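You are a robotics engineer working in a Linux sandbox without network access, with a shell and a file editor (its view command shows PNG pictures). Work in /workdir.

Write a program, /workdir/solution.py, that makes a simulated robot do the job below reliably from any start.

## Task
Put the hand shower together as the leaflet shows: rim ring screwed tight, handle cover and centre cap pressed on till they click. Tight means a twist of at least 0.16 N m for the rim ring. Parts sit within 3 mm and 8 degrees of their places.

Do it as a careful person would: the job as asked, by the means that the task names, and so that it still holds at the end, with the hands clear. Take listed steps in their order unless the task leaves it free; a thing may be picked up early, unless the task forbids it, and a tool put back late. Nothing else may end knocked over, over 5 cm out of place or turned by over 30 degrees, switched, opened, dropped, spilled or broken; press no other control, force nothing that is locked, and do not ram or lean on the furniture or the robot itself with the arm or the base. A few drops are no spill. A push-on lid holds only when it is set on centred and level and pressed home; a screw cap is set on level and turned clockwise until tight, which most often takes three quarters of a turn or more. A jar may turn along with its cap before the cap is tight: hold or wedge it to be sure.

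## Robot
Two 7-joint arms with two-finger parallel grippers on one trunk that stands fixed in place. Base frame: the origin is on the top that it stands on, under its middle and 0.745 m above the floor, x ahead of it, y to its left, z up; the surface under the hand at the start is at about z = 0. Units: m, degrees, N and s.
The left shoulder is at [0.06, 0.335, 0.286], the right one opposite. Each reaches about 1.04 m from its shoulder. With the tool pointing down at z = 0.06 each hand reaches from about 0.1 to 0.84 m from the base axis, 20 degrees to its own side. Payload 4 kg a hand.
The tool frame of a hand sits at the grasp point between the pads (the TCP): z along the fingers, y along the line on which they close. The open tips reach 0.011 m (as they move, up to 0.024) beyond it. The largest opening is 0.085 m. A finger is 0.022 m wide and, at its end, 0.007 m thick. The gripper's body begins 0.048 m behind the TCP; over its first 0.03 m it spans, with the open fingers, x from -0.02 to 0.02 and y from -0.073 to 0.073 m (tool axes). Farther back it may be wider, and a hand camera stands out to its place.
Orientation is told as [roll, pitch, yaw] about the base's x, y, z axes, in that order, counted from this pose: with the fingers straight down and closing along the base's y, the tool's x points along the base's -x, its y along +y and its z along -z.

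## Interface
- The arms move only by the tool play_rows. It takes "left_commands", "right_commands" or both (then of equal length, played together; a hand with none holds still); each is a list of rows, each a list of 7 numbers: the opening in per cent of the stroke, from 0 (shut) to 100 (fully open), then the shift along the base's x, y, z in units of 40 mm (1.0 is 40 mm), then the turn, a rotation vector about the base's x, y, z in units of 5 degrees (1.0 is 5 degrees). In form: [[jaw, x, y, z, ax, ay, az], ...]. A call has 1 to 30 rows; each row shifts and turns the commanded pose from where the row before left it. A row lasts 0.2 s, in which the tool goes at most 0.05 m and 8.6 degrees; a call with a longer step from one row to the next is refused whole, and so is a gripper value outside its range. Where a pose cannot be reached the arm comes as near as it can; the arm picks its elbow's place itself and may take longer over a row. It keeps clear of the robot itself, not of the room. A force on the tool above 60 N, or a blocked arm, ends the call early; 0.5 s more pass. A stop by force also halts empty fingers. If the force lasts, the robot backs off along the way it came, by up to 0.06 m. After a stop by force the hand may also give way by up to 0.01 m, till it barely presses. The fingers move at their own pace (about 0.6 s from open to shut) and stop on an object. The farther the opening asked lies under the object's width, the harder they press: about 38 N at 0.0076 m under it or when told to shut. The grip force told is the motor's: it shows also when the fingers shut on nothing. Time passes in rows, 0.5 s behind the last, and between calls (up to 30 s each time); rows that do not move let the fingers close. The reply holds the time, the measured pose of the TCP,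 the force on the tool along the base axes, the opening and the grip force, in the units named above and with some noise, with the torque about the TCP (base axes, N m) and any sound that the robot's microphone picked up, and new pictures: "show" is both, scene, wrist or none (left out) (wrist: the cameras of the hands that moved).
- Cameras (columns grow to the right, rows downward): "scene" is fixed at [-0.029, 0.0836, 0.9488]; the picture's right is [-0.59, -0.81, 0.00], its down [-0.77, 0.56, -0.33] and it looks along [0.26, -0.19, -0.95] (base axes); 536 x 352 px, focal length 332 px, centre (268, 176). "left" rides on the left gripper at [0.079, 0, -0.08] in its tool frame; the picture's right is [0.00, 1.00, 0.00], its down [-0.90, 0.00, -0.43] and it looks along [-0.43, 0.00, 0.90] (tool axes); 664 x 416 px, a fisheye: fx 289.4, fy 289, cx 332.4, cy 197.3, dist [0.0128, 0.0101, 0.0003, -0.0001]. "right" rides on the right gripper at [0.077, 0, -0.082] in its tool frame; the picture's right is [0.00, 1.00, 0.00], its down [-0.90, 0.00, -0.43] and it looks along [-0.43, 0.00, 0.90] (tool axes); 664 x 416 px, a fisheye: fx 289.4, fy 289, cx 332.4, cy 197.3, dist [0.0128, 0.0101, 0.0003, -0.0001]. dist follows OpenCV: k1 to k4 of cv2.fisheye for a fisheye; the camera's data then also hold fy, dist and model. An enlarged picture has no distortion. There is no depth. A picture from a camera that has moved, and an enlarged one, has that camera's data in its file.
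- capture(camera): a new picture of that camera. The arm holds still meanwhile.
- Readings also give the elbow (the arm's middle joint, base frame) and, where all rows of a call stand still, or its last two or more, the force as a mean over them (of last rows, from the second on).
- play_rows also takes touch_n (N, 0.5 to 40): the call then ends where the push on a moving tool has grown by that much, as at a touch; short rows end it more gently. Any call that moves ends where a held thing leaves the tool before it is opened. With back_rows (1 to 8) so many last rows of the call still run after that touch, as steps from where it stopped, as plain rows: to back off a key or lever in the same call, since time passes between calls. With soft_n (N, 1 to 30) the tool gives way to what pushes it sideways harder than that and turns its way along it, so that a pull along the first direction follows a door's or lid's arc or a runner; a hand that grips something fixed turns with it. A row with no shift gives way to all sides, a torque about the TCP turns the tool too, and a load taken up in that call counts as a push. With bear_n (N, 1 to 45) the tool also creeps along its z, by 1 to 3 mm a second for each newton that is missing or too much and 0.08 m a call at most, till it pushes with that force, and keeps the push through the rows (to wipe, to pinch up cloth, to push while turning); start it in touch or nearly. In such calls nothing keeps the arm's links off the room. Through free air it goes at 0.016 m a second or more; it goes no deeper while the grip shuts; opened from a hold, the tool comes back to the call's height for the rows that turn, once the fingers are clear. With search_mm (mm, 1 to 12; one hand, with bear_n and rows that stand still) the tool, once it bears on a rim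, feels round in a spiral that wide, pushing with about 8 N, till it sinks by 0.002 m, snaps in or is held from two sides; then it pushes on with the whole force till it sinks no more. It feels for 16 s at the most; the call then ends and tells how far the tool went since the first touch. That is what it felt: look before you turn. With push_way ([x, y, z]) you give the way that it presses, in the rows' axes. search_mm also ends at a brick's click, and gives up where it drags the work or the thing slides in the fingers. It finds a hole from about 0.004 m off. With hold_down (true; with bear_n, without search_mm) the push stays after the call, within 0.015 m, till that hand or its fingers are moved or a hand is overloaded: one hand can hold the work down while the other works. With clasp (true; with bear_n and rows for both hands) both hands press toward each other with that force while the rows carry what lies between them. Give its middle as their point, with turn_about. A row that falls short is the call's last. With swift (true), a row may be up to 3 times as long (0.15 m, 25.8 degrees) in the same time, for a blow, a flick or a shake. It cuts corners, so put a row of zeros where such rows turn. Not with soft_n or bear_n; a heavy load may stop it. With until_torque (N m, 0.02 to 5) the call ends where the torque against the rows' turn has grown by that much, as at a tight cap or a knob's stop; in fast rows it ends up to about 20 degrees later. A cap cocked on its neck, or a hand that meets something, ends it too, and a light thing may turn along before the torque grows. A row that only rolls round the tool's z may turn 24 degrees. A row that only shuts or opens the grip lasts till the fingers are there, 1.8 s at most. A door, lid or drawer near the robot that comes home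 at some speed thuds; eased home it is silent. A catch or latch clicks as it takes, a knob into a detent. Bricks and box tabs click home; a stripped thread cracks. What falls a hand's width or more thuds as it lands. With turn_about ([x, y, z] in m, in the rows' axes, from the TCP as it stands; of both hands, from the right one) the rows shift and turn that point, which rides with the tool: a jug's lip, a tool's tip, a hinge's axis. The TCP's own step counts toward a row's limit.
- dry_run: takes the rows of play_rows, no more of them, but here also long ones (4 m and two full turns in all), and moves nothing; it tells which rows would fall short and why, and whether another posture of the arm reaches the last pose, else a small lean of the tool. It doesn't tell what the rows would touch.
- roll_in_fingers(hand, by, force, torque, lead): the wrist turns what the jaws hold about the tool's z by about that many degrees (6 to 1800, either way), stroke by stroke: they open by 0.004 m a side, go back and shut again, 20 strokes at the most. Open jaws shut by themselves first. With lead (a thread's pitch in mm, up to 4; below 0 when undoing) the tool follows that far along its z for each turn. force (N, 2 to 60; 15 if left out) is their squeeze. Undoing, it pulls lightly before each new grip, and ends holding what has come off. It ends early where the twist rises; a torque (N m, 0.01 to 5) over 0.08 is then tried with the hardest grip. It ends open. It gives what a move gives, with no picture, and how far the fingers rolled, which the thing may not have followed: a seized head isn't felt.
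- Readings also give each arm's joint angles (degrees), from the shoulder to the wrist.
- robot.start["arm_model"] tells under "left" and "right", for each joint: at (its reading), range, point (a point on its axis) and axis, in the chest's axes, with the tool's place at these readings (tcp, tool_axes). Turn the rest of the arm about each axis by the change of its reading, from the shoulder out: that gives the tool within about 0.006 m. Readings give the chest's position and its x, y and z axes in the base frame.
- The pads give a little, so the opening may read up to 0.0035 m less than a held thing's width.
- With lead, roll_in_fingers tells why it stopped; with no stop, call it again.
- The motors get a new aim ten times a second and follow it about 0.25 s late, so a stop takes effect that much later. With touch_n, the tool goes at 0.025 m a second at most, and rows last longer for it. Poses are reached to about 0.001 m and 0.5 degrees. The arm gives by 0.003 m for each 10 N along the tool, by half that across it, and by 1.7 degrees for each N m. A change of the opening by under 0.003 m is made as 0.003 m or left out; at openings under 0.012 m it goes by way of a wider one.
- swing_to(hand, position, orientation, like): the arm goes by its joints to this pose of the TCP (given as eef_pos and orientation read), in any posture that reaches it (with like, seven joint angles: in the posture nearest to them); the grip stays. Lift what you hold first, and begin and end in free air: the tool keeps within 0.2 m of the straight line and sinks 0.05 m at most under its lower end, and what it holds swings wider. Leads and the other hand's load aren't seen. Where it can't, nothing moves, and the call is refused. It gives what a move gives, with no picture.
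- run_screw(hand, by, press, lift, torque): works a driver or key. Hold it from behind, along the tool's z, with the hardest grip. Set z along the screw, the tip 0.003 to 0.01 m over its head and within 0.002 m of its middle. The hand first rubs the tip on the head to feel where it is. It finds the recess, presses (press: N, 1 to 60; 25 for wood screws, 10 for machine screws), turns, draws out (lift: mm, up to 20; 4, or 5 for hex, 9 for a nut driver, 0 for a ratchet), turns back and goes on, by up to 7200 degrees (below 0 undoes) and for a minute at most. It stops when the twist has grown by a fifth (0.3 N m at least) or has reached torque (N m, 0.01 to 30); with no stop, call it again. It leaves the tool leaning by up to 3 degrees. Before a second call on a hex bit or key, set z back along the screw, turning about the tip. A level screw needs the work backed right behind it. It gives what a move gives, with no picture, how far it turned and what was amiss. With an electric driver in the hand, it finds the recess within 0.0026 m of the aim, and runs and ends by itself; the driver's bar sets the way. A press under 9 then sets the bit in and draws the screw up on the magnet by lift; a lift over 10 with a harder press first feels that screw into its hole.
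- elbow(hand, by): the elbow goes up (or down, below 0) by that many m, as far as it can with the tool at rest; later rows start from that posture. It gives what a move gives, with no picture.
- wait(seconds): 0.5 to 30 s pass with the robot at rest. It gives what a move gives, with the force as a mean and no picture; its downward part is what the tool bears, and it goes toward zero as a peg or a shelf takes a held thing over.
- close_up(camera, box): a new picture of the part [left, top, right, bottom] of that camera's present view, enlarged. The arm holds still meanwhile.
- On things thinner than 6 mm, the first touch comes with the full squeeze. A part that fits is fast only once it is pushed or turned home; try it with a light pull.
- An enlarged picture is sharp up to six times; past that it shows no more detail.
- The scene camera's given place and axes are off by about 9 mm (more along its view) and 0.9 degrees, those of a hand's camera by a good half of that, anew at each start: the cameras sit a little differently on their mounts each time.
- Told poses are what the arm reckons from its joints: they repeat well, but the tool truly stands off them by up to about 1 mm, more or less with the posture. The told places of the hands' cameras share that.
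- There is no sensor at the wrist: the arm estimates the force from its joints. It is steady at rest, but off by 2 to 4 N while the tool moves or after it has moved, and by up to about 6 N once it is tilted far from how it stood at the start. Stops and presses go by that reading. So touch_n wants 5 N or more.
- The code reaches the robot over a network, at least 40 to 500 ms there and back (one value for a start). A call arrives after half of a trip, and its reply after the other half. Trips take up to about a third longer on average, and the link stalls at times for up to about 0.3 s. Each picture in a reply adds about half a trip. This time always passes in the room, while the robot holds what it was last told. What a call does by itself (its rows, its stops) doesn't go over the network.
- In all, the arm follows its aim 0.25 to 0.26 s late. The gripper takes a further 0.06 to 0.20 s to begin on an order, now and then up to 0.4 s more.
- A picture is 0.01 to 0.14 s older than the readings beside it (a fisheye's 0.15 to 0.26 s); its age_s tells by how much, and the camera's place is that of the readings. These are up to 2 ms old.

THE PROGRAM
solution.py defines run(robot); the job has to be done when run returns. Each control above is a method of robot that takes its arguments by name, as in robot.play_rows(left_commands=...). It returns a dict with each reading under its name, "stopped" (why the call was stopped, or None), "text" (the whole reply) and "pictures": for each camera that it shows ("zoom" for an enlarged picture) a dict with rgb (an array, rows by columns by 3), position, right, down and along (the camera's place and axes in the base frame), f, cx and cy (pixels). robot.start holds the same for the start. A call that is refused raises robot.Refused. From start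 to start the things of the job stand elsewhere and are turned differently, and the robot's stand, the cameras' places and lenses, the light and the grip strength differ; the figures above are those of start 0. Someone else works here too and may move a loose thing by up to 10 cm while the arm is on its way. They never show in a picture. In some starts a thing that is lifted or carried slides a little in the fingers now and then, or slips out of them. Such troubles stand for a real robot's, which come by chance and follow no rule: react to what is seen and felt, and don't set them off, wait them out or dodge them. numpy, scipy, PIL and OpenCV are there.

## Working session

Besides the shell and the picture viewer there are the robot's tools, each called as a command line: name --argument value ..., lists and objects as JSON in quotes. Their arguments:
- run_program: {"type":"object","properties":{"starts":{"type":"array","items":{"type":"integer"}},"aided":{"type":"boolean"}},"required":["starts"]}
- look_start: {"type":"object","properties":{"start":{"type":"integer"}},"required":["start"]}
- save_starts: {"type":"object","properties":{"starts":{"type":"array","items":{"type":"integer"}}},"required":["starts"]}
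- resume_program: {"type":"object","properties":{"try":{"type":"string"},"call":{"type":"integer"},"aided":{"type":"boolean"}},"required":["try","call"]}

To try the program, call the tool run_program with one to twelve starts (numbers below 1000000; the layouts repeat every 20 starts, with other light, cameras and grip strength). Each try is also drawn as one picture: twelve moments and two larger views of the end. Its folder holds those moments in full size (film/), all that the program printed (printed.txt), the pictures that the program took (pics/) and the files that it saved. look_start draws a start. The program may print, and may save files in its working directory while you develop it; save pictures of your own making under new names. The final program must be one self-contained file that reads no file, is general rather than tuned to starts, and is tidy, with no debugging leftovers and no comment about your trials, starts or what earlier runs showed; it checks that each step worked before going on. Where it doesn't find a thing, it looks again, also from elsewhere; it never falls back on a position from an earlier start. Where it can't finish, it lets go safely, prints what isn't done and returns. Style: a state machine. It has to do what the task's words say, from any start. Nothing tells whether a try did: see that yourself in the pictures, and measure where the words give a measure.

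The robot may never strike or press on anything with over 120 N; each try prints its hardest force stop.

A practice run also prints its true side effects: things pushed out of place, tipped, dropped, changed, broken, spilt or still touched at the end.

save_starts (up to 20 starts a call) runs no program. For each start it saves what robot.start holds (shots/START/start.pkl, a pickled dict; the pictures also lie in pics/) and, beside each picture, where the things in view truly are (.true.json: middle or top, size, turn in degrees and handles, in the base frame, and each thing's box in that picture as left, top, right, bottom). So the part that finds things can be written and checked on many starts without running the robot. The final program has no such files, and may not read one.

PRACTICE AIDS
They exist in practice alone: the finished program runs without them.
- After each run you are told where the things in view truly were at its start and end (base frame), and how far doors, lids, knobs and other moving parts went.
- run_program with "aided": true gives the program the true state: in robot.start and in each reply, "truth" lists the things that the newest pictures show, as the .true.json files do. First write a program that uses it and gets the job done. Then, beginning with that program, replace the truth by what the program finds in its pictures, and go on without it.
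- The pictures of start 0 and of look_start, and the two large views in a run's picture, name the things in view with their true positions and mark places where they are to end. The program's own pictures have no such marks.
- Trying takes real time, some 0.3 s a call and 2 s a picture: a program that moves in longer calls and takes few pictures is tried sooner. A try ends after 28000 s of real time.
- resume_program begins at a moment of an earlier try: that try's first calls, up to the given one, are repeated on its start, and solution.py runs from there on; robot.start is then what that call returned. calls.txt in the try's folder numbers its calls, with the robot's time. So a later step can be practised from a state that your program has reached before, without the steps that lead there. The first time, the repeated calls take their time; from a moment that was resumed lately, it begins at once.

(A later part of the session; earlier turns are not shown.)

```bash
cd /workdir && sed -n 341,646p src/70_job.py
```

```text
            return State.CHECK
        self.lying[kind] = pose
        self.grasp = self.choose_grasp(pose)
        if self.grasp.hand is not grasp.hand or np.linalg.norm((pose.centre - guess.centre)[:2]) > 15 * MM:
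            return State.APPROACH
        return State.PICK

    def pick(self):
        hand, kind, grasp, pose = self.hand, self.kind, self.grasp, self.lying[self.kind]
        pinch, place = kind is SEAL, grasp.place
        opened = tip_length(grasp.opening) - tip_length(grasp.width)
        self.blocked.append(grasp)
        self.go(place[:2], hand.aim[2], grasp.heading, gap=grasp.opening, lean=grasp.lean)
        hand.arrive(place[:2], place[2] + opened + max(16 * MM, 32 * MM - grasp.tips))
        if hand.lower(place[2] - 3 * MM * pinch, 2 * MM) and hand.place[2] > place[2]:
            if hand.place[2] - place[2] - opened > max(0.0, BOARD_TOP * (pose.slant > 10) - grasp.tips) + 3 * MM:
                raise Trouble('the fingers met something on their way down')
            hand.move(z=hand.aim[2] - opened)
        hand.grip(0.0)
        if abs(hand.gap - grasp.width) > min((7 if pose.slant > 10 else 4) * MM, grasp.width / 2):
            hand.grip(grasp.opening)
            raise Trouble('the fingers did not close on it')
        self.blocked.pop()
        if LEVEL < pose.slant < 75:
            self.taken += stones(pose, (0, 0), (0, 0), kind.size[0] / 2, 20)
        plain = pose.tilt <= LEVEL and hand.lean == UPRIGHT
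        middle = hand.tool.local(pose.centre)
        if plain or not pinch:
            middle[1] = np.sign(middle[1]) * SEAL_WALL_RADIUS * pinch
        self.held, self.held_gap = Pose(middle, Rotation.identity() if plain else hand.turn.inv() * pose.turn), hand.gap
        self.refuted, self.handled, self.screwed, self.rejected = [], True, False, False
        for other in self.hands:
            other.snapped = False
        del self.lying[kind]
        if kind is RING and self.on_seat(pose) and pose.centre[2] < RING.entered * MM and pose.tilt < 10:
            hand.screw(-1080.0)
        self.go(z=hand.aim[2] + 27 * MM, step=0.01, rest=1)
        self.rise()
        return State.ALIGN if plain and np.isfinite(self.seat_strain(hand)) else State.SET_ASIDE

    def free_spots(self, obstacles):
        """Places on the board as (cost, xy), best first: clear ones that suit this hand and one that reaches the seat."""
        hand, board, placer, options = self.hand, self.board, self.placer(), []
        radius = max(self.kind.size[0] * MM / 2, 0.042 * (self.kind is SEAL), 0.025)
        for u, v in product(range(-255, 256, 15), range(-105, 106, 15)):
            xy = board.xy(u, v)
            room = min(room_at(at(xy, BOARD_TOP + MM)[None], obstacles), 0.3 - abs(u) * MM, 0.135 - abs(v) * MM) - radius
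            cost = crowding(room - 18 * MM) + 10 * np.linalg.norm(xy - hand.place[:2])
            options.append((cost + sum(4 * strain(other, xy, other.azimuth(xy)) for other in (hand, placer)), xy))
        return sorted(options, key=lambda option: option[0])

    def resting_place(self, lean):
        """Where the held part is to lie, and how the hand stands to lay it there with this lean."""
        hand, held, obstacles, placer = self.hand, self.held, self.obstacles(), self.placer()
        leaning = about_z(0.0, lean)
        up = (leaning * held.turn).apply([0.0, 0.0, 1.0])
        topple = 0.35 * self.kind.size[0] * MM * (1 - up[2]) * at(way(bearing(up)), 0.0)
        offset = topple - leaning.apply(held.centre + [0.0, 0.0, tip_length(hand.gap)])
        tips, best = BOARD_TOP + dip(lean, hand.gap), (np.inf, None, None)
        for cost, spot in self.free_spots(obstacles):
            for heading in range(0, 360, 15) if cost + 1 < best[0] else ():
                grasp = Grasp(spot + about_z(heading).apply(offset)[:2], heading, tips, hand.gap, lean=lean)
                awkward = max(grasp.strain(hand), strain(hand, grasp.place, heading))
                total = cost + 3 * (min(awkward, 100.0) + min(strain(placer, spot, heading), 1.0))
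                if total < best[0]:
                    best = min(best, (total + grasp.crowding(obstacles), spot, grasp), key=lambda option: option[0])
        if best[1] is None:
            raise Trouble('there is no room for it')
        return best[1:]

    def set_aside(self):
        """Lays the held part on a clear place of the board to be taken anew, upright or nearer to that than it was."""
        hand, kind, held = self.hand, self.kind, self.held
        tilt = Pose(hand.place, hand.turn * held.turn).tilt
        lean = righting(kind, held, hand.gap) if tilt > STEEP else hand.lean
        spot, grasp = self.resting_place(lean)
        taken, self.taken = self.taken, self.taken + stones(Pose.flat(spot, 0.0), (0, 0), (0, 0), 20, 30)
        self.go(grasp.place[:2], heading=grasp.heading, lean=UPRIGHT if tilt > STEEP else lean)
        self.go(lean=lean)
        level = max(BOARD_TOP + half_height(kind, hand.turn * held.turn) - hand.turn.apply(held.centre)[2], grasp.place[2] - MM)
        self.go(z=level + 22 * MM, step=0.015)
        hand.lower(grasp.place[2] - 4 * MM, 2 * MM)
        if hand.place[2] > level + (7 if tilt < 20 else 18) * MM:
            raise Trouble('the place for it is taken')
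        self.held, self.taken = None, taken
        self.asides += 1
        self.lying[kind] = Pose.flat(spot, BOARD_TOP + kind.size[2] * MM / 2, grasp.heading)
        self.rise(hand.gap + 11 * MM)
        return State.APPROACH

    def viewpoint(self):
        """Where the hand stops to look at the seat: beside it, with the held part over clear board."""
        hand, seat, obstacles = self.hand, self.seat.centre[:2], self.obstacles()
        if self.kind.long:
            heading = self.seat_heading(hand)
            options = [(seat - 0.072 * way(heading) + side * way(heading + 90), heading) for side in (-0.05, 0.05)]
        else:
            options = [(seat - 0.07 * way(heading), heading) for heading in hand.azimuth(seat) + np.arange(-75, 76, 15)]

        def cost(option):
            xy, heading = option
            under = Pose.flat(xy, 0.0, heading).carry(self.held.centre * [1.0, 1.0, 0.0]) + [0.0, 0.0, BOARD_TOP + MM]
            short = max(self.kind.size[1] * MM / 2 + 5 * MM - room_at(under[None], obstacles), 0.0)
            return short / (5 * MM) + min(strain(hand, xy, heading), 100.0) + 30 * np.linalg.norm(xy - hand.place[:2])

        return min(options, key=cost)

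    def find_seat(self):
        """Looks past the held part at the place where it belongs, and renews the body's pose."""
        hand, kind = self.hand, self.kind
        xy, heading = self.viewpoint()
        self.look_from(xy, TRAVEL_Z, heading)
        if kind.long:
            guess = Pose(at(self.seat.centre, WALL_TOP), self.body.turn)
            picture = hand.view(guess.centre, 0.058)
            rough = sweep([picture], CHANNEL, turned(guess, np.arange(-2, 2.1, 0.5)), 5, 0.3)
            rough = Pose(guess.carry(np.clip(guess.local(rough.centre), [-MM, -1, 0], [MM, 1, 0])), rough.turn)
            sighting = settle([picture], CHANNEL, rough, (1, 1, 0, 0, 0, 1), (1.2, 0.7, 0.5), guess.turn)
        else:
            picture = hand.view(self.body.centre, 0.042)
            rough = sweep([picture], self.cup_shape, [self.body], 8, 0.3)
            sighting = settle([picture], self.cup_shape, rough, (1, 1, 0, 0, 0, 0), (0.5, 0.4))
        if sighting.support < 0.4:
            self.body = None
            raise Trouble('the shower body is not where it was')
        self.body = Pose(at(sighting.pose.xy(-CHANNEL_ON_BODY[0] * kind.long, 0), RIM_TOP), sighting.pose.turn)

    def measure_held(self):
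        """Measures how the part sits in the fingers. Returns whether it is level and held deep enough."""
        hand, kind, shape = self.hand, self.kind, self.kind.shaded or self.kind.shape
        guess = Pose(hand.tool.carry(self.held.centre), hand.turn)
        picture = hand.view(guess.centre, kind.size[0] * MM / 2 + 0.012)
        rough = sweep([picture], shape, along_sight(picture, guess, (0, -2, 2, 4, 6, 8)), 6, 0.5)
        free = settle([picture], shape, rough, (2, 2, 3, 3 * (kind is SEAL), 4, 2 * kind.long), frame=hand.turn)
        if free.support < 0.7 * kind.sure:
            return False
        pose = free.pose
        sight = pose.centre - picture.place
        drop = guess.centre[2] - pose.centre[2]
        if abs(drop) < 2.5 * MM and pose.tilt < 3:
            pose = Pose.flat(pose.centre + 0.6 * sight * drop / sight[2], pose.centre[2] + 0.6 * drop, pose.yaw)
            pose = settle([picture], shape, pose, (1, 1, 0, 0, 0, kind.long), (0.6, 0.5)).pose
        self.held = Pose(hand.tool.local(pose.centre), hand.turn.inv() * pose.turn)
        return pose.tilt < (3.5 if kind.long else 5) and pose.centre[2] + kind.size[2] * MM / 2 > hand.tips + 2 * MM

    def align(self):
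        """Carries the part to the body, and measures both."""
        self.find_seat()
        return State.INSERT if self.measure_held() or self.asides % 4 == 3 else State.SET_ASIDE

    def entered(self):
        self.confirm_hold()
        return self.hand.place[2] + self.held.centre[2] < self.kind.entered * MM

    def insert(self):
        """Lowers the part into its place, feeling for the way in if it catches."""
        hand, kind, seat, held = self.hand, self.kind, self.seat, self.held
        heading = hand.heading
        if kind.long:
            heading += wrap(2 * (seat.yaw - held.yaw - heading)) / 2
        xy = seat.centre[:2] - about_z(heading).apply(held.centre)[:2]
        self.go(xy, TRAVEL_Z, heading)
        for shift in (0, 1, -1, 2, -2, 3, -3) if kind.long else (0,):
            hand.arrive(xy + shift * MM * way(heading), (kind.entry + 3) * MM - held.centre[2])
            self.confirm_hold()
            hand.lower(max((kind.seat - 3) * MM - held.centre[2], hand.aim[2] - 30 * MM))
            if self.entered():
                break
        if not kind.long and not self.entered():
            hand.move(rest=2, bear_n=20.0 if kind is CAP else 10.0, search_mm=3.0)
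            hand.resync()
        if not self.entered():
            self.misses += 1
            raise Trouble('it does not go in')
        if kind is RING:
            return State.TIGHTEN
        self.held = None
        self.rise(hand.gap + 10 * MM)
        return State.PRESS if kind.clicks and not self.clicked else State.CHECK

    def tighten(self):
        """Screws the ring down till its twist rises, and rises again at once."""
        hand, self.held = self.hand, None
        for _ in range(4):
            if hand.screw(1080.0) < 30 and 'twist' in hand.text:
                self.screwed = True
                self.rise()
                return State.CHECK
        raise Trouble('it does not get tight')

    def feel_top(self):
        """Lowers the fingertips onto the part in its place. Returns how much too high they stop."""
        hand, kind, xy = self.hand, self.kind, self.seat.centre[:2]
        tip = tip_length(kind.probe * MM)
        top = (kind.seat + kind.size[2] / 2) * MM + tip - TIP_GIVE
        self.go(xy, TRAVEL_Z, self.seat_heading(hand), gap=kind.probe * MM, rest=2)
        hand.arrive(xy, 70 * MM + tip)
        for force in (TOUCH, 2 * TOUCH):
            if not hand.lower(top - 5 * MM, 2 * MM, force) or hand.place[2] < top + SEATED:
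                break
        return hand.place[2] - top

    def reject(self, pose, why):
        """Marks the part in its place to be taken out again."""
        self.lying[self.kind], self.rejected = pose, True
        raise Trouble(why)

    def press(self):
        """Presses the part home with the shut fingers, harder step by step, till it snaps."""
        hand = self.hand
        excess = self.feel_top()
        if MISSING < excess < 7 * MM:
            idle, limit = hand.push, hand.aim[2] - 25 * MM
            while not self.clicked and hand.push - idle < 50 and hand.aim[2] > limit:
                if hand.move(z=hand.aim[2] - (3.0 if hand.push - idle < 35 else 1.2) * MM, step=1.5 * MM, rest=1):
                    break
        self.rise()
        if self.clicked:
            return State.CHECK
        self.presses += 1
        if excess > MISSING and self.presses % 2 == 0:
            self.reject(self.seat, 'it does not click')
        raise Trouble('it does not click')

    def check(self):
        """Feels whether the part sits at its height, and is fastened if it has to be."""
        kind = self.kind
        self.use(self.placer())
        if kind is SEAL:
            return State.CHECK_SEAL
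        excess = self.feel_top()
        self.rise()
        if excess < MISSING:
            raise Trouble('it is not in its place')
        if kind.clicks and not self.clicked and excess < 7 * MM:
            return State.PRESS
        if excess > SEATED or (kind is RING and not self.screwed):
            self.reject(Pose(self.seat.centre + [0.0, 0.0, excess], self.seat.turn), 'it does not sit right')
        return self.next_part()

    def check_seal(self):
        """Looks whether the seal lies round the cup. If one side has caught on the rim, the fingers spread it off."""
        hand, seat = self.hand, self.seat
        heading = self.seat_heading(hand)
        self.look_from(seat.centre[:2] - 0.06 * way(heading), TRAVEL_Z, heading, gap=STROKE)
        pose = self.inspect(seat)
        if pose is None:
            raise Trouble('it is not in its place')
        offset = pose.centre - seat.centre
        if np.linalg.norm(offset) < SEATED and pose.tilt <= LEVEL:
            return self.next_part()
        self.misses += 1
        if self.misses % 4 == 0 or not self.on_seat(pose):
            self.reject(pose, 'it does not sit right')
        across = bearing(pose.up if pose.tilt > LEVEL else offset) + 90
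        heading = min((across, across + 180), key=lambda h: abs(hand.roll(seat.centre, h)))
        self.go(seat.centre[:2], TRAVEL_Z, heading, gap=11 * MM, rest=2)
        hand.arrive(seat.centre[:2], 66 * MM + tip_length(11 * MM))
        hand.lower(47 * MM + tip_length(11 * MM))
        hand.move(z=hand.aim[2] - 1.5 * MM, gap=38 * MM, rest=3)
        self.rise(20 * MM)
        return State.CHECK_SEAL

    def next_part(self):
        self.todo.pop(0)
        self.begin_part()
        return State.APPROACH if self.todo else State.FINISH

    def get_clear(self):
        """Goes up from the board; fingers that do not hold the part open first."""
        hand = self.hand
        if not self.holding():
            self.held = None
            if hand.gap < STROKE - 20 * MM and not hand.parked:
                hand.grip(hand.gap + 10 * MM)
        self.rise()

    def recover(self):
        """Gets clear, and goes on from what the hand holds."""
        self.get_clear()
        if self.body is None:
            return State.FIND_BOARD
        if self.held is not None:
            return State.ALIGN if self.misses % 2 and self.held.tilt <= LEVEL else State.SET_ASIDE
        return State.APPROACH

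    def put_down(self):
        """Lays down what is held: on a clear place, or else right under the hand."""
        if self.held is not None and self.body is not None:
            with suppress(Trouble, self.robot.Refused):
                self.set_aside()
        if self.held is not None:
            self.hand.lower(tip_length(self.hand.gap), 4 * MM)
            self.held = None
            self.rise(self.hand.gap + 10 * MM)

    def finish(self):
        """Lets go of anything that is held, clears the hands away and tells what is not done."""
        for step in (self.get_clear, self.put_down, self.hand.park):
            with suppress(Trouble, self.robot.Refused):
                step()
        print('Not done: ' + ', '.join(kind.name for kind in self.todo) if self.todo else 'The hand shower is assembled.')


def run(robot):
    Job(robot).run()
```

```bash
cd /workdir && cat src/40_things.py; cat src/90_dev.py
```

```text
# ---------------------------------------------------------------- the things (mm)

def disc_patch(inner, outer, height, count=24):
    angles = np.linspace(0.0, 2 * np.pi, count, endpoint=False)
    return np.array([[r * np.cos(a), r * np.sin(a), height] for r in np.linspace(inner, outer, 4) for a in angles]) * MM


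def bar_patch(length, width, height):
    return np.array([[u, v, height] for u in np.linspace(-length, length, 24) for v in np.linspace(-width, width, 5)]) * MM


def slab(length, profile):
    return np.array([[u, side * v, z] for u in (-length, length) for side in (-1, 1) for v, z in profile], float)


@dataclass(frozen=True, eq=False)
class Kind:
    """A thing: how it looks, how it is held and where it belongs. Heights are those of its middle."""
    name: str
    shape: tuple            # its edges
    patch: np.ndarray       # points of its top ...
    shade: str              # ... which have this shade
    sure: float = 0.0       # the share of its edges that a good fit finds
    size: tuple = (0, 0, 0)
    depth: float = 0.0      # how far below its middle the fingertips go
    entry: float = 0.0      # the height at which it can first meet the body
    entered: float = 0.0    # below this it has found its way in
    seat: float = 0.0
    probe: float = 0.0      # the opening at which the fingertips feel its top
    clicks: bool = False
    patterned: bool = False     # its top has vanes, holes or nozzles, and its underside is plain
    shaded: tuple = ()      # where they differ: its edges in the shadow of the hand, ...
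    sloping: tuple = ()     # ... when it slopes, ...
    underside: tuple = ()   # ... and when it lies upside down

    @property
    def long(self):
        return self.size[0] > self.size[1]


BOARD = Kind('board', (Outline(slab(290, [(125, -0.1), (125, 0)]), 'board'),), bar_patch(270, 110, 0), 'board')
CARTRIDGE = Kind(
    'bead cartridge',
    (Outline(drum(8.45, 32, 39.3, axis=0), 'orange', 60), Outline(drum(8.45, -39.3, -32, axis=0), 'orange', 60),
     Outline(drum(7.5, -39.3, 39.3, axis=0), 'orange', 40)),
    bar_patch(37, 4, 7), 'orange', sure=0.45, size=(79, 17, 17), depth=4.0, entry=44.0, entered=29.0, seat=24.5)
COVER_ROOF = slab(40, [(12.7, 3.5), (11.7, 6), (9.7, 7)])
COVER = Kind(
    'handle cover', (Outline(COVER_ROOF, 'sky'),),
    bar_patch(36, 8, 7), 'sky', sure=0.7, size=(81, 26, 14), depth=4.0, entry=42.5, entered=36.5, seat=30.0,
    clicks=True, shaded=(Outline(COVER_ROOF, 'pale sky'),),
    underside=tuple(edge for side in (-1, 1) for edge in (
        Line((40 * side, 12.9 * side, 7), (-40 * side, 12.9 * side, 7), 'pale sky'), Line((-38, 9.7 * side, 7), (38, 9.7 * side, 7)),
        Line((40.1 * side, -12.4, 7), (40.1 * side, -10.2, 7), count=6), Line((40.1 * side, 10.2, 7), (40.1 * side, 12.4, 7), count=6),
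        Line((40.1 * side, -7, -4.2), (40.1 * side, 7, -4.2), count=14))))
WHEEL = Kind(
    'swirl wheel',
    (Outline(drum(23, -4, 3.6), 'blue'), Circle(21, 4, 'light', inward=True), Circle(4.8, 4, 'light', inward=True)),
    disc_patch(7, 20, 3), 'blue', sure=0.6, size=(46, 46, 8), depth=1.2, entry=58.5, entered=51.0, seat=22.0, probe=12.5,
    patterned=True)
SPREADER = Kind(
    'spreader plate',
    (Outline(drum(23.05, -3.6, 4), 'green'), Circle(23.1, 4, side=1), Circle(4.7, 3.8, 'light', inward=True)),
    disc_patch(7, 21, 4), 'green', sure=0.7, size=(46, 46, 8), depth=1.2, entry=58.5, entered=51.0, seat=30.0, probe=12.5,
    patterned=True)
NOZZLE = Kind(
    'nozzle plate', (Circle(22.95, 6), Circle(21.25, 6), Circle(7.25, 6), Circle(4.5, 5, 'light', inward=True)),
    disc_patch(7, 20, 6), 'grey', sure=0.7, size=(46, 46, 12), depth=3.0, entry=60.5, entered=53.0, seat=40.0, probe=16.0,
    patterned=True)
SEAL = Kind(
    'rim seal', (Outline(drum(30, -1, 1.4), 'red'), Circle(27, 0.5, 'red', inward=True)),
    disc_patch(28.2, 28.8, 1.5), 'orange', sure=0.6, size=(59, 59, 4), depth=2.3, entry=50.0, entered=51.0, seat=34.0)
RING = Kind(
    'rim ring', (Circle(20.8, 6.3), Circle(28.3, 6.5), Circle(29.75, 4.3), Circle(29.8, -6.5, side=1)),
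    disc_patch(22.5, 27, 6.5), 'grey', sure=0.65, size=(60, 60, 13), depth=3.0, entry=52.5, entered=49.0, seat=43.0, probe=43.0,
    sloping=(Outline(drum(29.8, -6.5, 4.5), 'any', 90), Circle(20.8, 6.3), Circle(28.3, 6.5), Circle(29.75, 4.3, side=1)),
    underside=(Circle(29.8, 6.3), Circle(27.2, 6.5), Circle(20.8, -4.5), Circle(29.75, -4.3, side=1)))
CAP_BODY = np.vstack([drum(8.95, -5.6, 4.1), drum(5.5, -6, 5.4)])
CAP = Kind(
    'centre cap', (Circle(9.05, 4.1, 'light'), Circle(9.1, -5.8, side=1)),
    disc_patch(1, 6, 5), 'grey', sure=0.8, size=(18, 18, 12), depth=3.0, entry=60.5, entered=56.0, seat=53.0,
    clicks=True, shaded=(Circle(9.05, 4.1), Circle(9.1, -5.8, side=1)),
    sloping=(Outline(CAP_BODY, 'any', 70), Circle(9.05, 4.1), Circle(9.05, 2, side=1)),
    underside=(Outline(-CAP_BODY, 'any', 70), Circle(5.4, 6), Circle(4.4, 5), Circle(8.8, 5.8, side=1), Circle(9.05, -2, side=1)))
PARTS = (CARTRIDGE, COVER, WHEEL, SPREADER, NOZZLE, SEAL, RING, CAP)

# The body's frame lies in the middle of the cup's rim, with the board's axes.
BOARD_TOP, RIM_TOP, WALL_TOP, STAND_TOP = 12 * MM, 44 * MM, 22 * MM, 22 * MM
CUP_ON_BOARD, STAND_ON_BOARD, CHANNEL_ON_BODY = (-35, -20), (-225, -45), (96.3, 0)
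SEAL_WALL_RADIUS, SEAL_WALL = 27.1 * MM, 4.5 * MM
POST = (Circle(4.03, 8.8, 'light'), Circle(2.85, 10.5))
OPEN_CUP = POST + (Circle(23.9, -1.2, 'light', inward=True), Circle(24.8, 0), Circle(26, 0),
                   Circle(26.85, -1.4, side=-1), Circle(30, -12, side=1))
RINGED_CUP = POST + (Circle(20.8, 5.3), Circle(28.3, 5.5), Circle(29.75, 3.3))
CHANNEL = (tuple(Line((-36, v, 0), (36, v, 0)) for v in (-12.9, -9.8, 9.8, 12.9))
           + tuple(Line((u, v - 0.9, 0), (u, v + 0.9, 0), count=8) for u in (-40.8, 40.8) for v in (-11.35, 11.35)))


def likeness(picture, kind, pose):
    """How well the patch of a thing at this pose has its shade, from 0 to 1."""
    return float(sample(picture.shade(kind.shade), picture.project(pose.carry(kind.patch))).mean())


class Plan(Picture):
    """A level plane as seen from straight above, pieced together from pictures; later ones lie on top."""

    def __init__(self, pictures, frame, half, pitch):
        self.frame, self.pitch = frame, pitch
        self.middle = np.rint(np.array(half) / pitch)
        columns, rows = np.meshgrid(*(np.arange(2 * n + 1) for n in self.middle))
        self.points = frame.carry(np.stack([columns - self.middle[0], self.middle[1] - rows, 0 * rows], axis=-1) * pitch)
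        self.place = frame.centre + [0.0, 0.0, 1000.0]
        self.rgb = np.zeros(self.points.shape, np.float32)
        self.tint, self.shades = np.ones(3), {}
        for picture in pictures:
            shown = picture.shows(picture.project(self.points))
            self.rgb[shown] = picture.colours(self.points[shown])

    def project(self, points):
        return self.middle + self.frame.local(points)[..., :2] * [1.0, -1.0] / self.pitch

    def gather(self, image, pixels, values):
        """At each place, the mean of the image times the values, at these pixels counted from the middle."""
        offsets = np.rint(pixels - self.middle).astype(int)
        size = np.abs(offsets).max()
        total = 0.0
        for channel in range(image.shape[2]):
            kernel = np.zeros((2 * size + 1, 2 * size + 1), np.float32)
            np.add.at(kernel, (offsets[:, 1] + size, offsets[:, 0] + size), values[:, channel])
            total += cv2.filter2D(image[..., channel].astype(np.float32), -1, kernel, borderType=cv2.BORDER_CONSTANT)
        return total / len(pixels)

    def blot(self, kind, allowed):
        """The middle of the largest patch of a thing's shade, however the thing lies. None if there is none."""
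        shade = self.shade(kind.shade)[..., 0] * allowed
        mass = blurred(shade, 0.4 * kind.size[0] * MM / self.pitch)
        peak = self.points[np.unravel_index(mass.argmax(), mass.shape)]
        weights = shade * (np.linalg.norm(self.points - peak, axis=2) < 0.65 * kind.size[0] * MM)
        if weights.sum() * (self.pitch / MM) ** 2 < 0.35 * kind.size[0] * kind.size[2]:
            return None
        return np.tensordot(weights, self.points, 2)[:2] / weights.sum()

    def search(self, kind, yaws, allowed=True, count=3):
        """The likeliest places of a thing, best first, as (score, xy, yaw)."""
        fields = {name: edge_field(self.shade(name), 1.3, name != 'any') for name in {e.shade for e in kind.shape}}
        maps = []
        for yaw in yaws:
            pose = Pose.flat(self.frame.centre, self.frame.centre[2], yaw)
            edges = []
            for edge in kind.shape:
                _, pixels, normals = traced(self, edge, pose)
                if len(pixels):
                    edges.append(self.gather(fields[edge.shade], pixels, keyed(normals, edge.shade)))
            patch = self.gather(self.shade(kind.shade), self.project(pose.carry(kind.patch)), np.ones((len(kind.patch), 1)))
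            maps.append(np.maximum(np.mean(edges, axis=0), 0.0) * patch * allowed)
        score, turned = np.max(maps, axis=0), np.argmax(maps, axis=0)
        found = []
        for _ in range(count):
            place = np.unravel_index(score.argmax(), score.shape)
            found.append((float(score[place]), self.points[place][:2], float(yaws[turned[place]])))
            score[np.linalg.norm(self.points - self.points[place], axis=2) < 25 * MM] = 0.0
        return found


def turned(pose, angles, axis=(0.0, 0.0, 1.0)):
    return [Pose(pose.centre, Rotation.from_rotvec(np.multiply(axis, a), degrees=True) * pose.turn) for a in angles]


def pattern(picture, kind, pose):
    """How much the brightness varies round that face of a disc which the picture shows."""
    face = np.copysign(kind.size[2] / 2, pose.local(picture.place)[2])
    light = sample(picture.shade('light'), picture.project(pose.carry(disc_patch(11, 17, face, 120)))).reshape(-1, 120)
    return float(np.abs(light - gaussian_filter1d(light, 4, mode='wrap')).mean(axis=1).max())


def facing(picture, pose):
    """The cosine of the angle between a thing's up direction and the way to the camera."""
    eye = pose.local(picture.place)
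    return eye[2] / np.linalg.norm(eye)


def either_side(pictures, kind, shape, fit):
    """Runs the fit for the thing's top and for its underside, and returns the one that the pictures show."""
    sighting = fit(shape)
    if kind.underside:
        other = fit(kind.underside)
        overturned = other.support + 0.22 * (kind is CAP and facing(pictures[0], other.pose) > 0.7) > sighting.support
        sighting = other if overturned else sighting
    else:
        picture = max(pictures, key=lambda option: abs(facing(option, sighting.pose)))
        overturned = kind.patterned and (pattern(picture, kind, sighting.pose) > 0.06) != (facing(picture, sighting.pose) > 0)
    return replace(sighting, pose=Pose(sighting.pose.centre, sighting.pose.turn * about_z(0.0, (180.0 * overturned, 0.0))))


def fit_flat(picture, kind, guess):
    """Fits a thing that lies level at the guessed height."""
    def fit(shape):
        rough = sweep([picture], shape, turned(guess, range(-12, 13, 3) if kind.long else [0]), 18, 1.0)
        rough = sweep([picture], shape, turned(rough, range(-2, 3) if kind.long else [0]), 3, 0.3)
        return settle([picture], shape, rough, (2, 2, 0, 0, 0, 3 if kind.long else 0), (0.8, 0.5))

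    return either_side([picture], kind, kind.shape, fit)


def fit_tilted(pictures, kind, guess, possible):
    """Fits a thing at any height and slope, from pictures taken from different places."""
    if kind.long:
        slopes = [Pose(guess.centre, about_z(guess.yaw + turn, (roll, pitch))) for turn, pitch, roll
                  in product(range(-12, 13, 6), range(-36, 37, 12), (0,) if kind is CARTRIDGE else (0, -40, 40))]
    else:
        slopes = [guess] + [pose for tilt in range(15, 91, 15) for a in np.linspace(0, 360, 6 + tilt // 5, endpoint=False)
                            for pose in turned(guess, [tilt], at(way(a), 0.0))]
    poses = [pose for slope in slopes for pose in along_sight(pictures[0], slope, range(-42, 19, 6))]
    spread = (5, 5, 5, 20 * (kind is COVER), 15, 8) if kind.long else (5, 5, 5, 15, 15, 0)

    def fit(shape):
        starts = {}
        for rough in ranked(pictures, shape, poses, 15, 1.25 if kind is CAP else 1.9):
            slope = (round(rough.tilt / 15), round(bearing(rough.up) / 60) % 6 * (rough.tilt > 5))
            if slope not in starts and len(starts) < 20 and (possible(rough) or not starts):
                starts[slope] = rough
        sightings = [settle(pictures, shape, rough, spread, (2.5, 1.5, 1.0, 0.7, 0.5), rough.turn) for rough in starts.values()]
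        return max((replace(one, support=one.support * possible(one.pose)) for one in sightings), key=lambda one: one.support)

    return either_side(pictures, kind, kind.sloping or kind.shape, fit)


# ======== development hooks
import pickle as _pk
_LOG=open('log.txt','w'); _N=[0]; _J=[None]; _T={}; _CLK=[0]; _CALLS=[0]
def _log(*a): print(f'[{_CALLS[0]} {_CLK[0]:.0f}s]',*a,file=_LOG,flush=True)
def _mm(v,d=1): return np.round(np.asarray(v)*1000,d).tolist()
class _Robot:
    def __init__(s,r): s._r=r; s.start=r.start; s.Refused=r.Refused
    def __getattr__(s,n):
        f=getattr(s._r,n)
        def g(**k):
            r=f(**k); _CALLS[0]+=1; _CLK[0]=r.get('clock',_CLK[0])
            for t in r.get('truth') or []: _T[t['name']]=t
            extra=[l for l in r['text'].split('\n') if not re.match(r'(clock|left_|right_|chest|picture|scene|left|right|zoom|truth|stops so far)',l) and l.strip()]
            if n not in('capture','close_up') and (extra or r['stopped']): _log('   ',n,{a:b for a,b in k.items() if 'commands' not in a and a not in('like',)},'->',' | '.join(extra)[:330])
            return r
        return g
_settle=settle
def settle(pictures,shape,start,*a,**k):
    s=_settle(pictures,shape,start,*a,**k); _LAST.append((pictures,shape,s)); return s
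_LAST=[]
def _dump(tag):
    seen={}
    for pictures,shape,s in _LAST:
        for p in pictures: seen[id(p)]=(p,shape,s)
    for p,shape,s in seen.values():
        if type(p) is not Picture: continue
        im=np.ascontiguousarray(p.rgb[...,::-1].copy())
        for e in shape:
            for q in traced(p,e,s.pose)[1]:
                if abs(q).max()<1e4: cv2.circle(im,(int(q[0]*8),int(q[1]*8)),7,(0,255,255),-1,cv2.LINE_AA,3)
        _N[0]+=1; cv2.imwrite(f'o{_N[0]:03d}_{tag}.jpg',im)
        _pk.dump(dict(rgb=cv2.imencode('.png',p.rgb)[1],f=p.f,fy=p.fy,cx=p.cx,cy=p.cy,dist=p.dist,place=p.place,axes=p.axes,tint=p.tint,centre=s.pose.centre,quat=s.pose.turn.as_quat(),truth=dict(_T),tool=(_J[0].hand.place,_J[0].hand.turn.as_quat(),_J[0].hand.gap)),open(f'o{_N[0]:03d}_{tag}.pkl','wb')) if KEEP else None
    for pictures,shape,s in _LAST[-3:]:
        _log(f'      fit {tag} o{_N[0]:03d} c={_mm(s.pose.centre)} tilt={s.pose.tilt:.1f} yaw={s.pose.yaw:.1f} sup={s.support:.2f}')
    _LAST.clear()
def _truth(k):
    t=_T.get(k.name); return '' if not t else f"TRUE {_mm(t.get('centre',[0,0,0]),0)} tilt {t['tilt']} yaw {t['yaw']}"
def _hook(name):
    f=getattr(Job,name)
    def g(s,*a,**k):
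        _J[0]=s; kind=s.todo[0] if s.todo else CAP; r=None
        try:
            r=f(s,*a,**k); return r
        except Exception as e:
            r=f'!! {e}'; raise
        finally:
            if name=='calibrate': del _LAST[:-1]
            _dump(name+'_'+kind.name.split()[0]+kind.name.split()[1][0]); h=s.hand; x=''
            if name=='calibrate' and h.mount is not None: x=f'mount {_mm(h.mount[:3])} {np.round(np.degrees(h.mount[3:]),2).tolist()}'
            if name=='approach' and s.grasp: x=f'grasp {s.grasp.hand.side} hd {s.grasp.heading:.0f} tips {s.grasp.tips*1000:.1f} cost {s.grasp.cost:.1f}'
            if name in('pick','measure_held') and s.held: x=f'held {_mm(s.held.centre)} tilt {s.held.tilt:.1f} yaw {s.held.yaw:.1f}'
            if name=='survey': x=str({k.name[:6]:_mm(p.centre[:2],0) for k,p in s.lying.items()})
            if name=='feel_top' and isinstance(r,float): r=round(r*1000,1)
            if name=='find_seat' and s.body: x=f'seat {_mm(s.seat.centre)}'
            _log(f"{name} {kind.name} -> {getattr(r,'name',r) if not isinstance(r,Pose) else 'pose'} | {h.side[0]} {_mm(h.place)} hd {h.heading:.0f} gap {h.gap*1000:.1f} {x} {_truth(kind)}")
    setattr(Job,name,g)
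for _n in [s.name.lower() for s in State]+['calibrate','confirm','find_seat','measure_held','feel_top']:
    if _n!='align': _hook(_n)
_lower=Hand.lower
def _lw(s,z,*a):
    p=s.place.copy(); r=_lower(s,z,*a); j=_J[0]
    _log(f'      lower from {_mm(p)} to {z*1000:.1f}: touch={r} at {_mm(s.place)} tips {s.tips*1000:.1f}'+(f' part z {(s.place[2]+j.held.centre[2])*1000:.1f}' if j and j.held else '')); return r
Hand.lower=_lw
KEEP=False
_VIEWS=[]
_view=Hand.view
def _vw(s,*a):
    p=_view(s,*a); _VIEWS.append(p); del _VIEWS[:-6]; return p
Hand.view=_vw
def _ser(p): return dict(rgb=cv2.imencode('.png',p.rgb)[1],f=p.f,fy=p.fy,cx=p.cx,cy=p.cy,dist=p.dist,place=p.place,axes=p.axes,tint=p.tint)
def _ps(p): return None if p is None else (p.centre,p.turn.as_quat())
def _save(tag,s,**k):
    _N[0]+=1; _pk.dump(dict(kind=s.kind.name,pics=[_ser(p) for p in _VIEWS],truth=dict(_T),body=_ps(s.body),todo=[k.name for k in s.todo],lying={k.name:_ps(p) for k,p in s.lying.items()},**k),open(f'd{_N[0]:03d}_{tag}.pkl','wb')); return _N[0]
class _Skip(Exception): pass
_inspect=Job.inspect
def _insp(s,guess):
    _VIEWS.clear(); r=_inspect(s,guess); k=s.kind; t=_T.get(k.name)
    if not(s.handled or len(_VIEWS)>1): return r
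    n=_save('inspect',s,guess=_ps(guess),result=_ps(r))
    if not t: return r
    c=np.array(t['centre']); tilt=t['tilt'] if k is not CARTRIDGE else (r.tilt if r else 0)
    if k is SEAL: tilt=min(tilt,180-tilt)
    near=np.linalg.norm((c-guess.centre)[:2])<.035
    ok=(r is None and not near) or (r is not None and np.linalg.norm(r.centre-c)<.004 and abs(r.tilt-tilt)<10)
    _log(f"  INSPECT d{n:03d} {k.name} {'ok' if ok else 'WRONG'} views {len(_VIEWS)} got {r and _mm(r.centre)} {r and round(r.tilt)} true {_mm(c,0)} {t['tilt']} body {_mm(s.body.local(c)[:2],0)}")
    if ok or not ASSIST: return r
    if not near: return None
    if tilt>120 and k is not CAP:
        if k in(COVER,RING): raise _Skip()
        tilt=180-tilt
    if k.long: ps=[Pose(c,about_z(t['yaw'],(ro,pi))) for ro in ((0,) if k is CARTRIDGE else range(-120,121,10)) for pi in range(-60,61,5)]; ps=[p for p in ps if k is CARTRIDGE or abs(p.tilt-tilt)<6]
    else: ps=[turned(Pose.flat(c,c[2]),[tilt],at(way(a),0.))[0] for a in range(0,360,10)]
    shape=(Outline(drum(k.size[0]/2,-k.size[2]/2,k.size[2]/2-1),'grey'),) if k.shade=='grey' else k.shape
    return sweep(_VIEWS[-2:],shape,ps,1,1.)
Job.inspect=_insp
_survey=Job.survey
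def _sv(s):
    _VIEWS.clear()
    try: r=_survey(s)
    except Trouble: r=None
    k=s.kind; t=_T.get(k.name)
    if s.handled and t:
        del _VIEWS[:max(0,[i for i,p in enumerate(_VIEWS) if p.dist is not None][-1])]; del _VIEWS[1:]
        n=_save('survey',s); c=np.array(t['centre']); g=s.lying.get(k)
        ok=g is not None and np.linalg.norm((g.centre-c)[:2])<.015
        _log(f"  SURVEY d{n:03d} {k.name} {'ok' if ok else 'WRONG'} got {g and _mm(g.centre[:2],0)} yaw {g and round(g.yaw)} true {_mm(c,0)} tilt {t['tilt']} yaw {t['yaw']}")
        if not ok and ASSIST: s.lying[k]=Pose.flat(c,.025,t['yaw']); return State.APPROACH
    if r is None: raise Trouble('it is not in view')
    return r
Job.survey=_sv
_align=Job.align; _DROPS={}; _RNG=[None]
def _al(s):
    k,h,g=s.kind,s.hand,_RNG[0]
    if _DROPS.get(k,0)>=DROPS or g.random()<.15: return _align(s)
    _DROPS[k]=_DROPS.get(k,0)+1; x=g.random(); d=way(g.uniform(0,360))
    others=[p.centre[:2] for p in s.lying.values()]+[s.board.xy(*STAND_ON_BOARD)]
    if x<.5: target=s.body.xy(0,0)+way(g.uniform(0,360))*np.sqrt(g.random())*(.032+k.size[1]*.0005)
    elif x<.7: target=s.body.xy(g.uniform(40,150),g.uniform(-25,25))
    else: target=others[g.integers(len(others))]+way(g.uniform(0,360))*np.sqrt(g.random())*(.022+k.size[1]*.0005)
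    target=h.within(target-h.turn.apply(s.held.centre)[:2],.29,.67); hd=h.azimuth(target)+g.uniform(-60,60)*(k is not SEAL)
    s.go(target-.035*d,TRAVEL_Z,hd); h.move(target+.035*d,gap=h.gap+.004); h.grip(0.); h.grip(0.)
    t=_T.get(k.name); _log(f'  DROP {k.name} at body {_mm(s.body.local(at(target,0))[:2],0)}')
    s.confirm_hold(); return _align(s)
Job.align=_al
def run(robot):
    _RNG[0]=np.random.default_rng(int(robot.start['pictures']['scene']['rgb'].sum())+SEED)
    j=Job(_Robot(robot)); j.todo=j.todo[FIRST:]; j.run()
def _run(s):
    state=State.FIND_BOARD
    while s.todo:
        s.visits+=1; skip=False
        try: state=getattr(s,state.name.lower())()
        except (Trouble,s.robot.Refused) as e: _log('TROUBLE',s.kind.name,e); s.troubles+=1; state=State.RECOVER
        except _Skip: skip=True
        if s.todo and (skip or s.troubles>9 or s.visits>80):
            t=_T.get(s.kind.name); print('SKIPPED',s.kind.name,'flipped' if skip else ''); _log('SKIPPED',s.kind.name)
            for step in (s.get_clear,s.put_down):
                with suppress(Trouble,s.robot.Refused): step()
            s.lying.pop(s.kind,None)
            if s.kind in(WHEEL,SPREADER,NOZZLE): s.todo=[s.kind]
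            state=s.next_part()
    s.finish()
FLIP=False; DROPS=0; ASSIST=False; FIRST=0; SEED=0
#MODE
if DROPS: Job.run=_run

if FLIP:
    _INV=[True]; _i2=Job.inspect; _p2=Job.pick
    def _insp2(s,g):
        r=_i2(s,g)
        return Pose(r.centre,r.turn*about_z(0.,(180.,0.))) if r is not None and _INV[0] else r
    def _pick2(s):
        if s.lying[s.kind].tilt>LEVEL: return _p2(s)
        t=_T.get(s.kind.name); print(s.kind.name,'inverted' if _INV[0] else 'restored','true tilt',t and t['tilt'],'asides',s.asides,'troubles',s.troubles); _log('PHASE')
        _INV[0]=not _INV[0]; s.asides=0
        if not _INV[0]: return State.SURVEY
        _DONE[s.kind]=s.lying[s.kind]; return s.next_part()
    _DONE={}; _o2=Job.obstacles
    def _obs2(s,stand=True): return np.vstack([_o2(s,stand)]+[footprint(k,p) for k,p in _DONE.items()])
    def _run2(s):
        s.todo=[k for k in PARTS if k.name.split()[-1] in FLIP or k.name.split()[0] in FLIP]; s.todo+=[k for k in PARTS if k not in s.todo]; n=len(PARTS)-len(FLIP.split()); state=State.FIND_BOARD
        while len(s.todo)>n:
            s.visits+=1
            try: state=getattr(s,state.name.lower())()
            except (Trouble,s.robot.Refused) as e: _log('TROUBLE',s.kind.name,e); s.troubles+=1; state=State.RECOVER
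            if s.troubles>5 or s.visits>45:
                print('GAVE UP',s.kind.name,_INV[0]); _INV[0]=True
                for step in (s.get_clear,s.put_down):
                    with suppress(Trouble,s.robot.Refused): step()
                state=s.next_part()
        s.finish()
    Job.inspect,Job.pick,Job.obstacles,Job.run=_insp2,_pick2,_obs2,_run2; Job.cup_shape=OPEN_CUP
```

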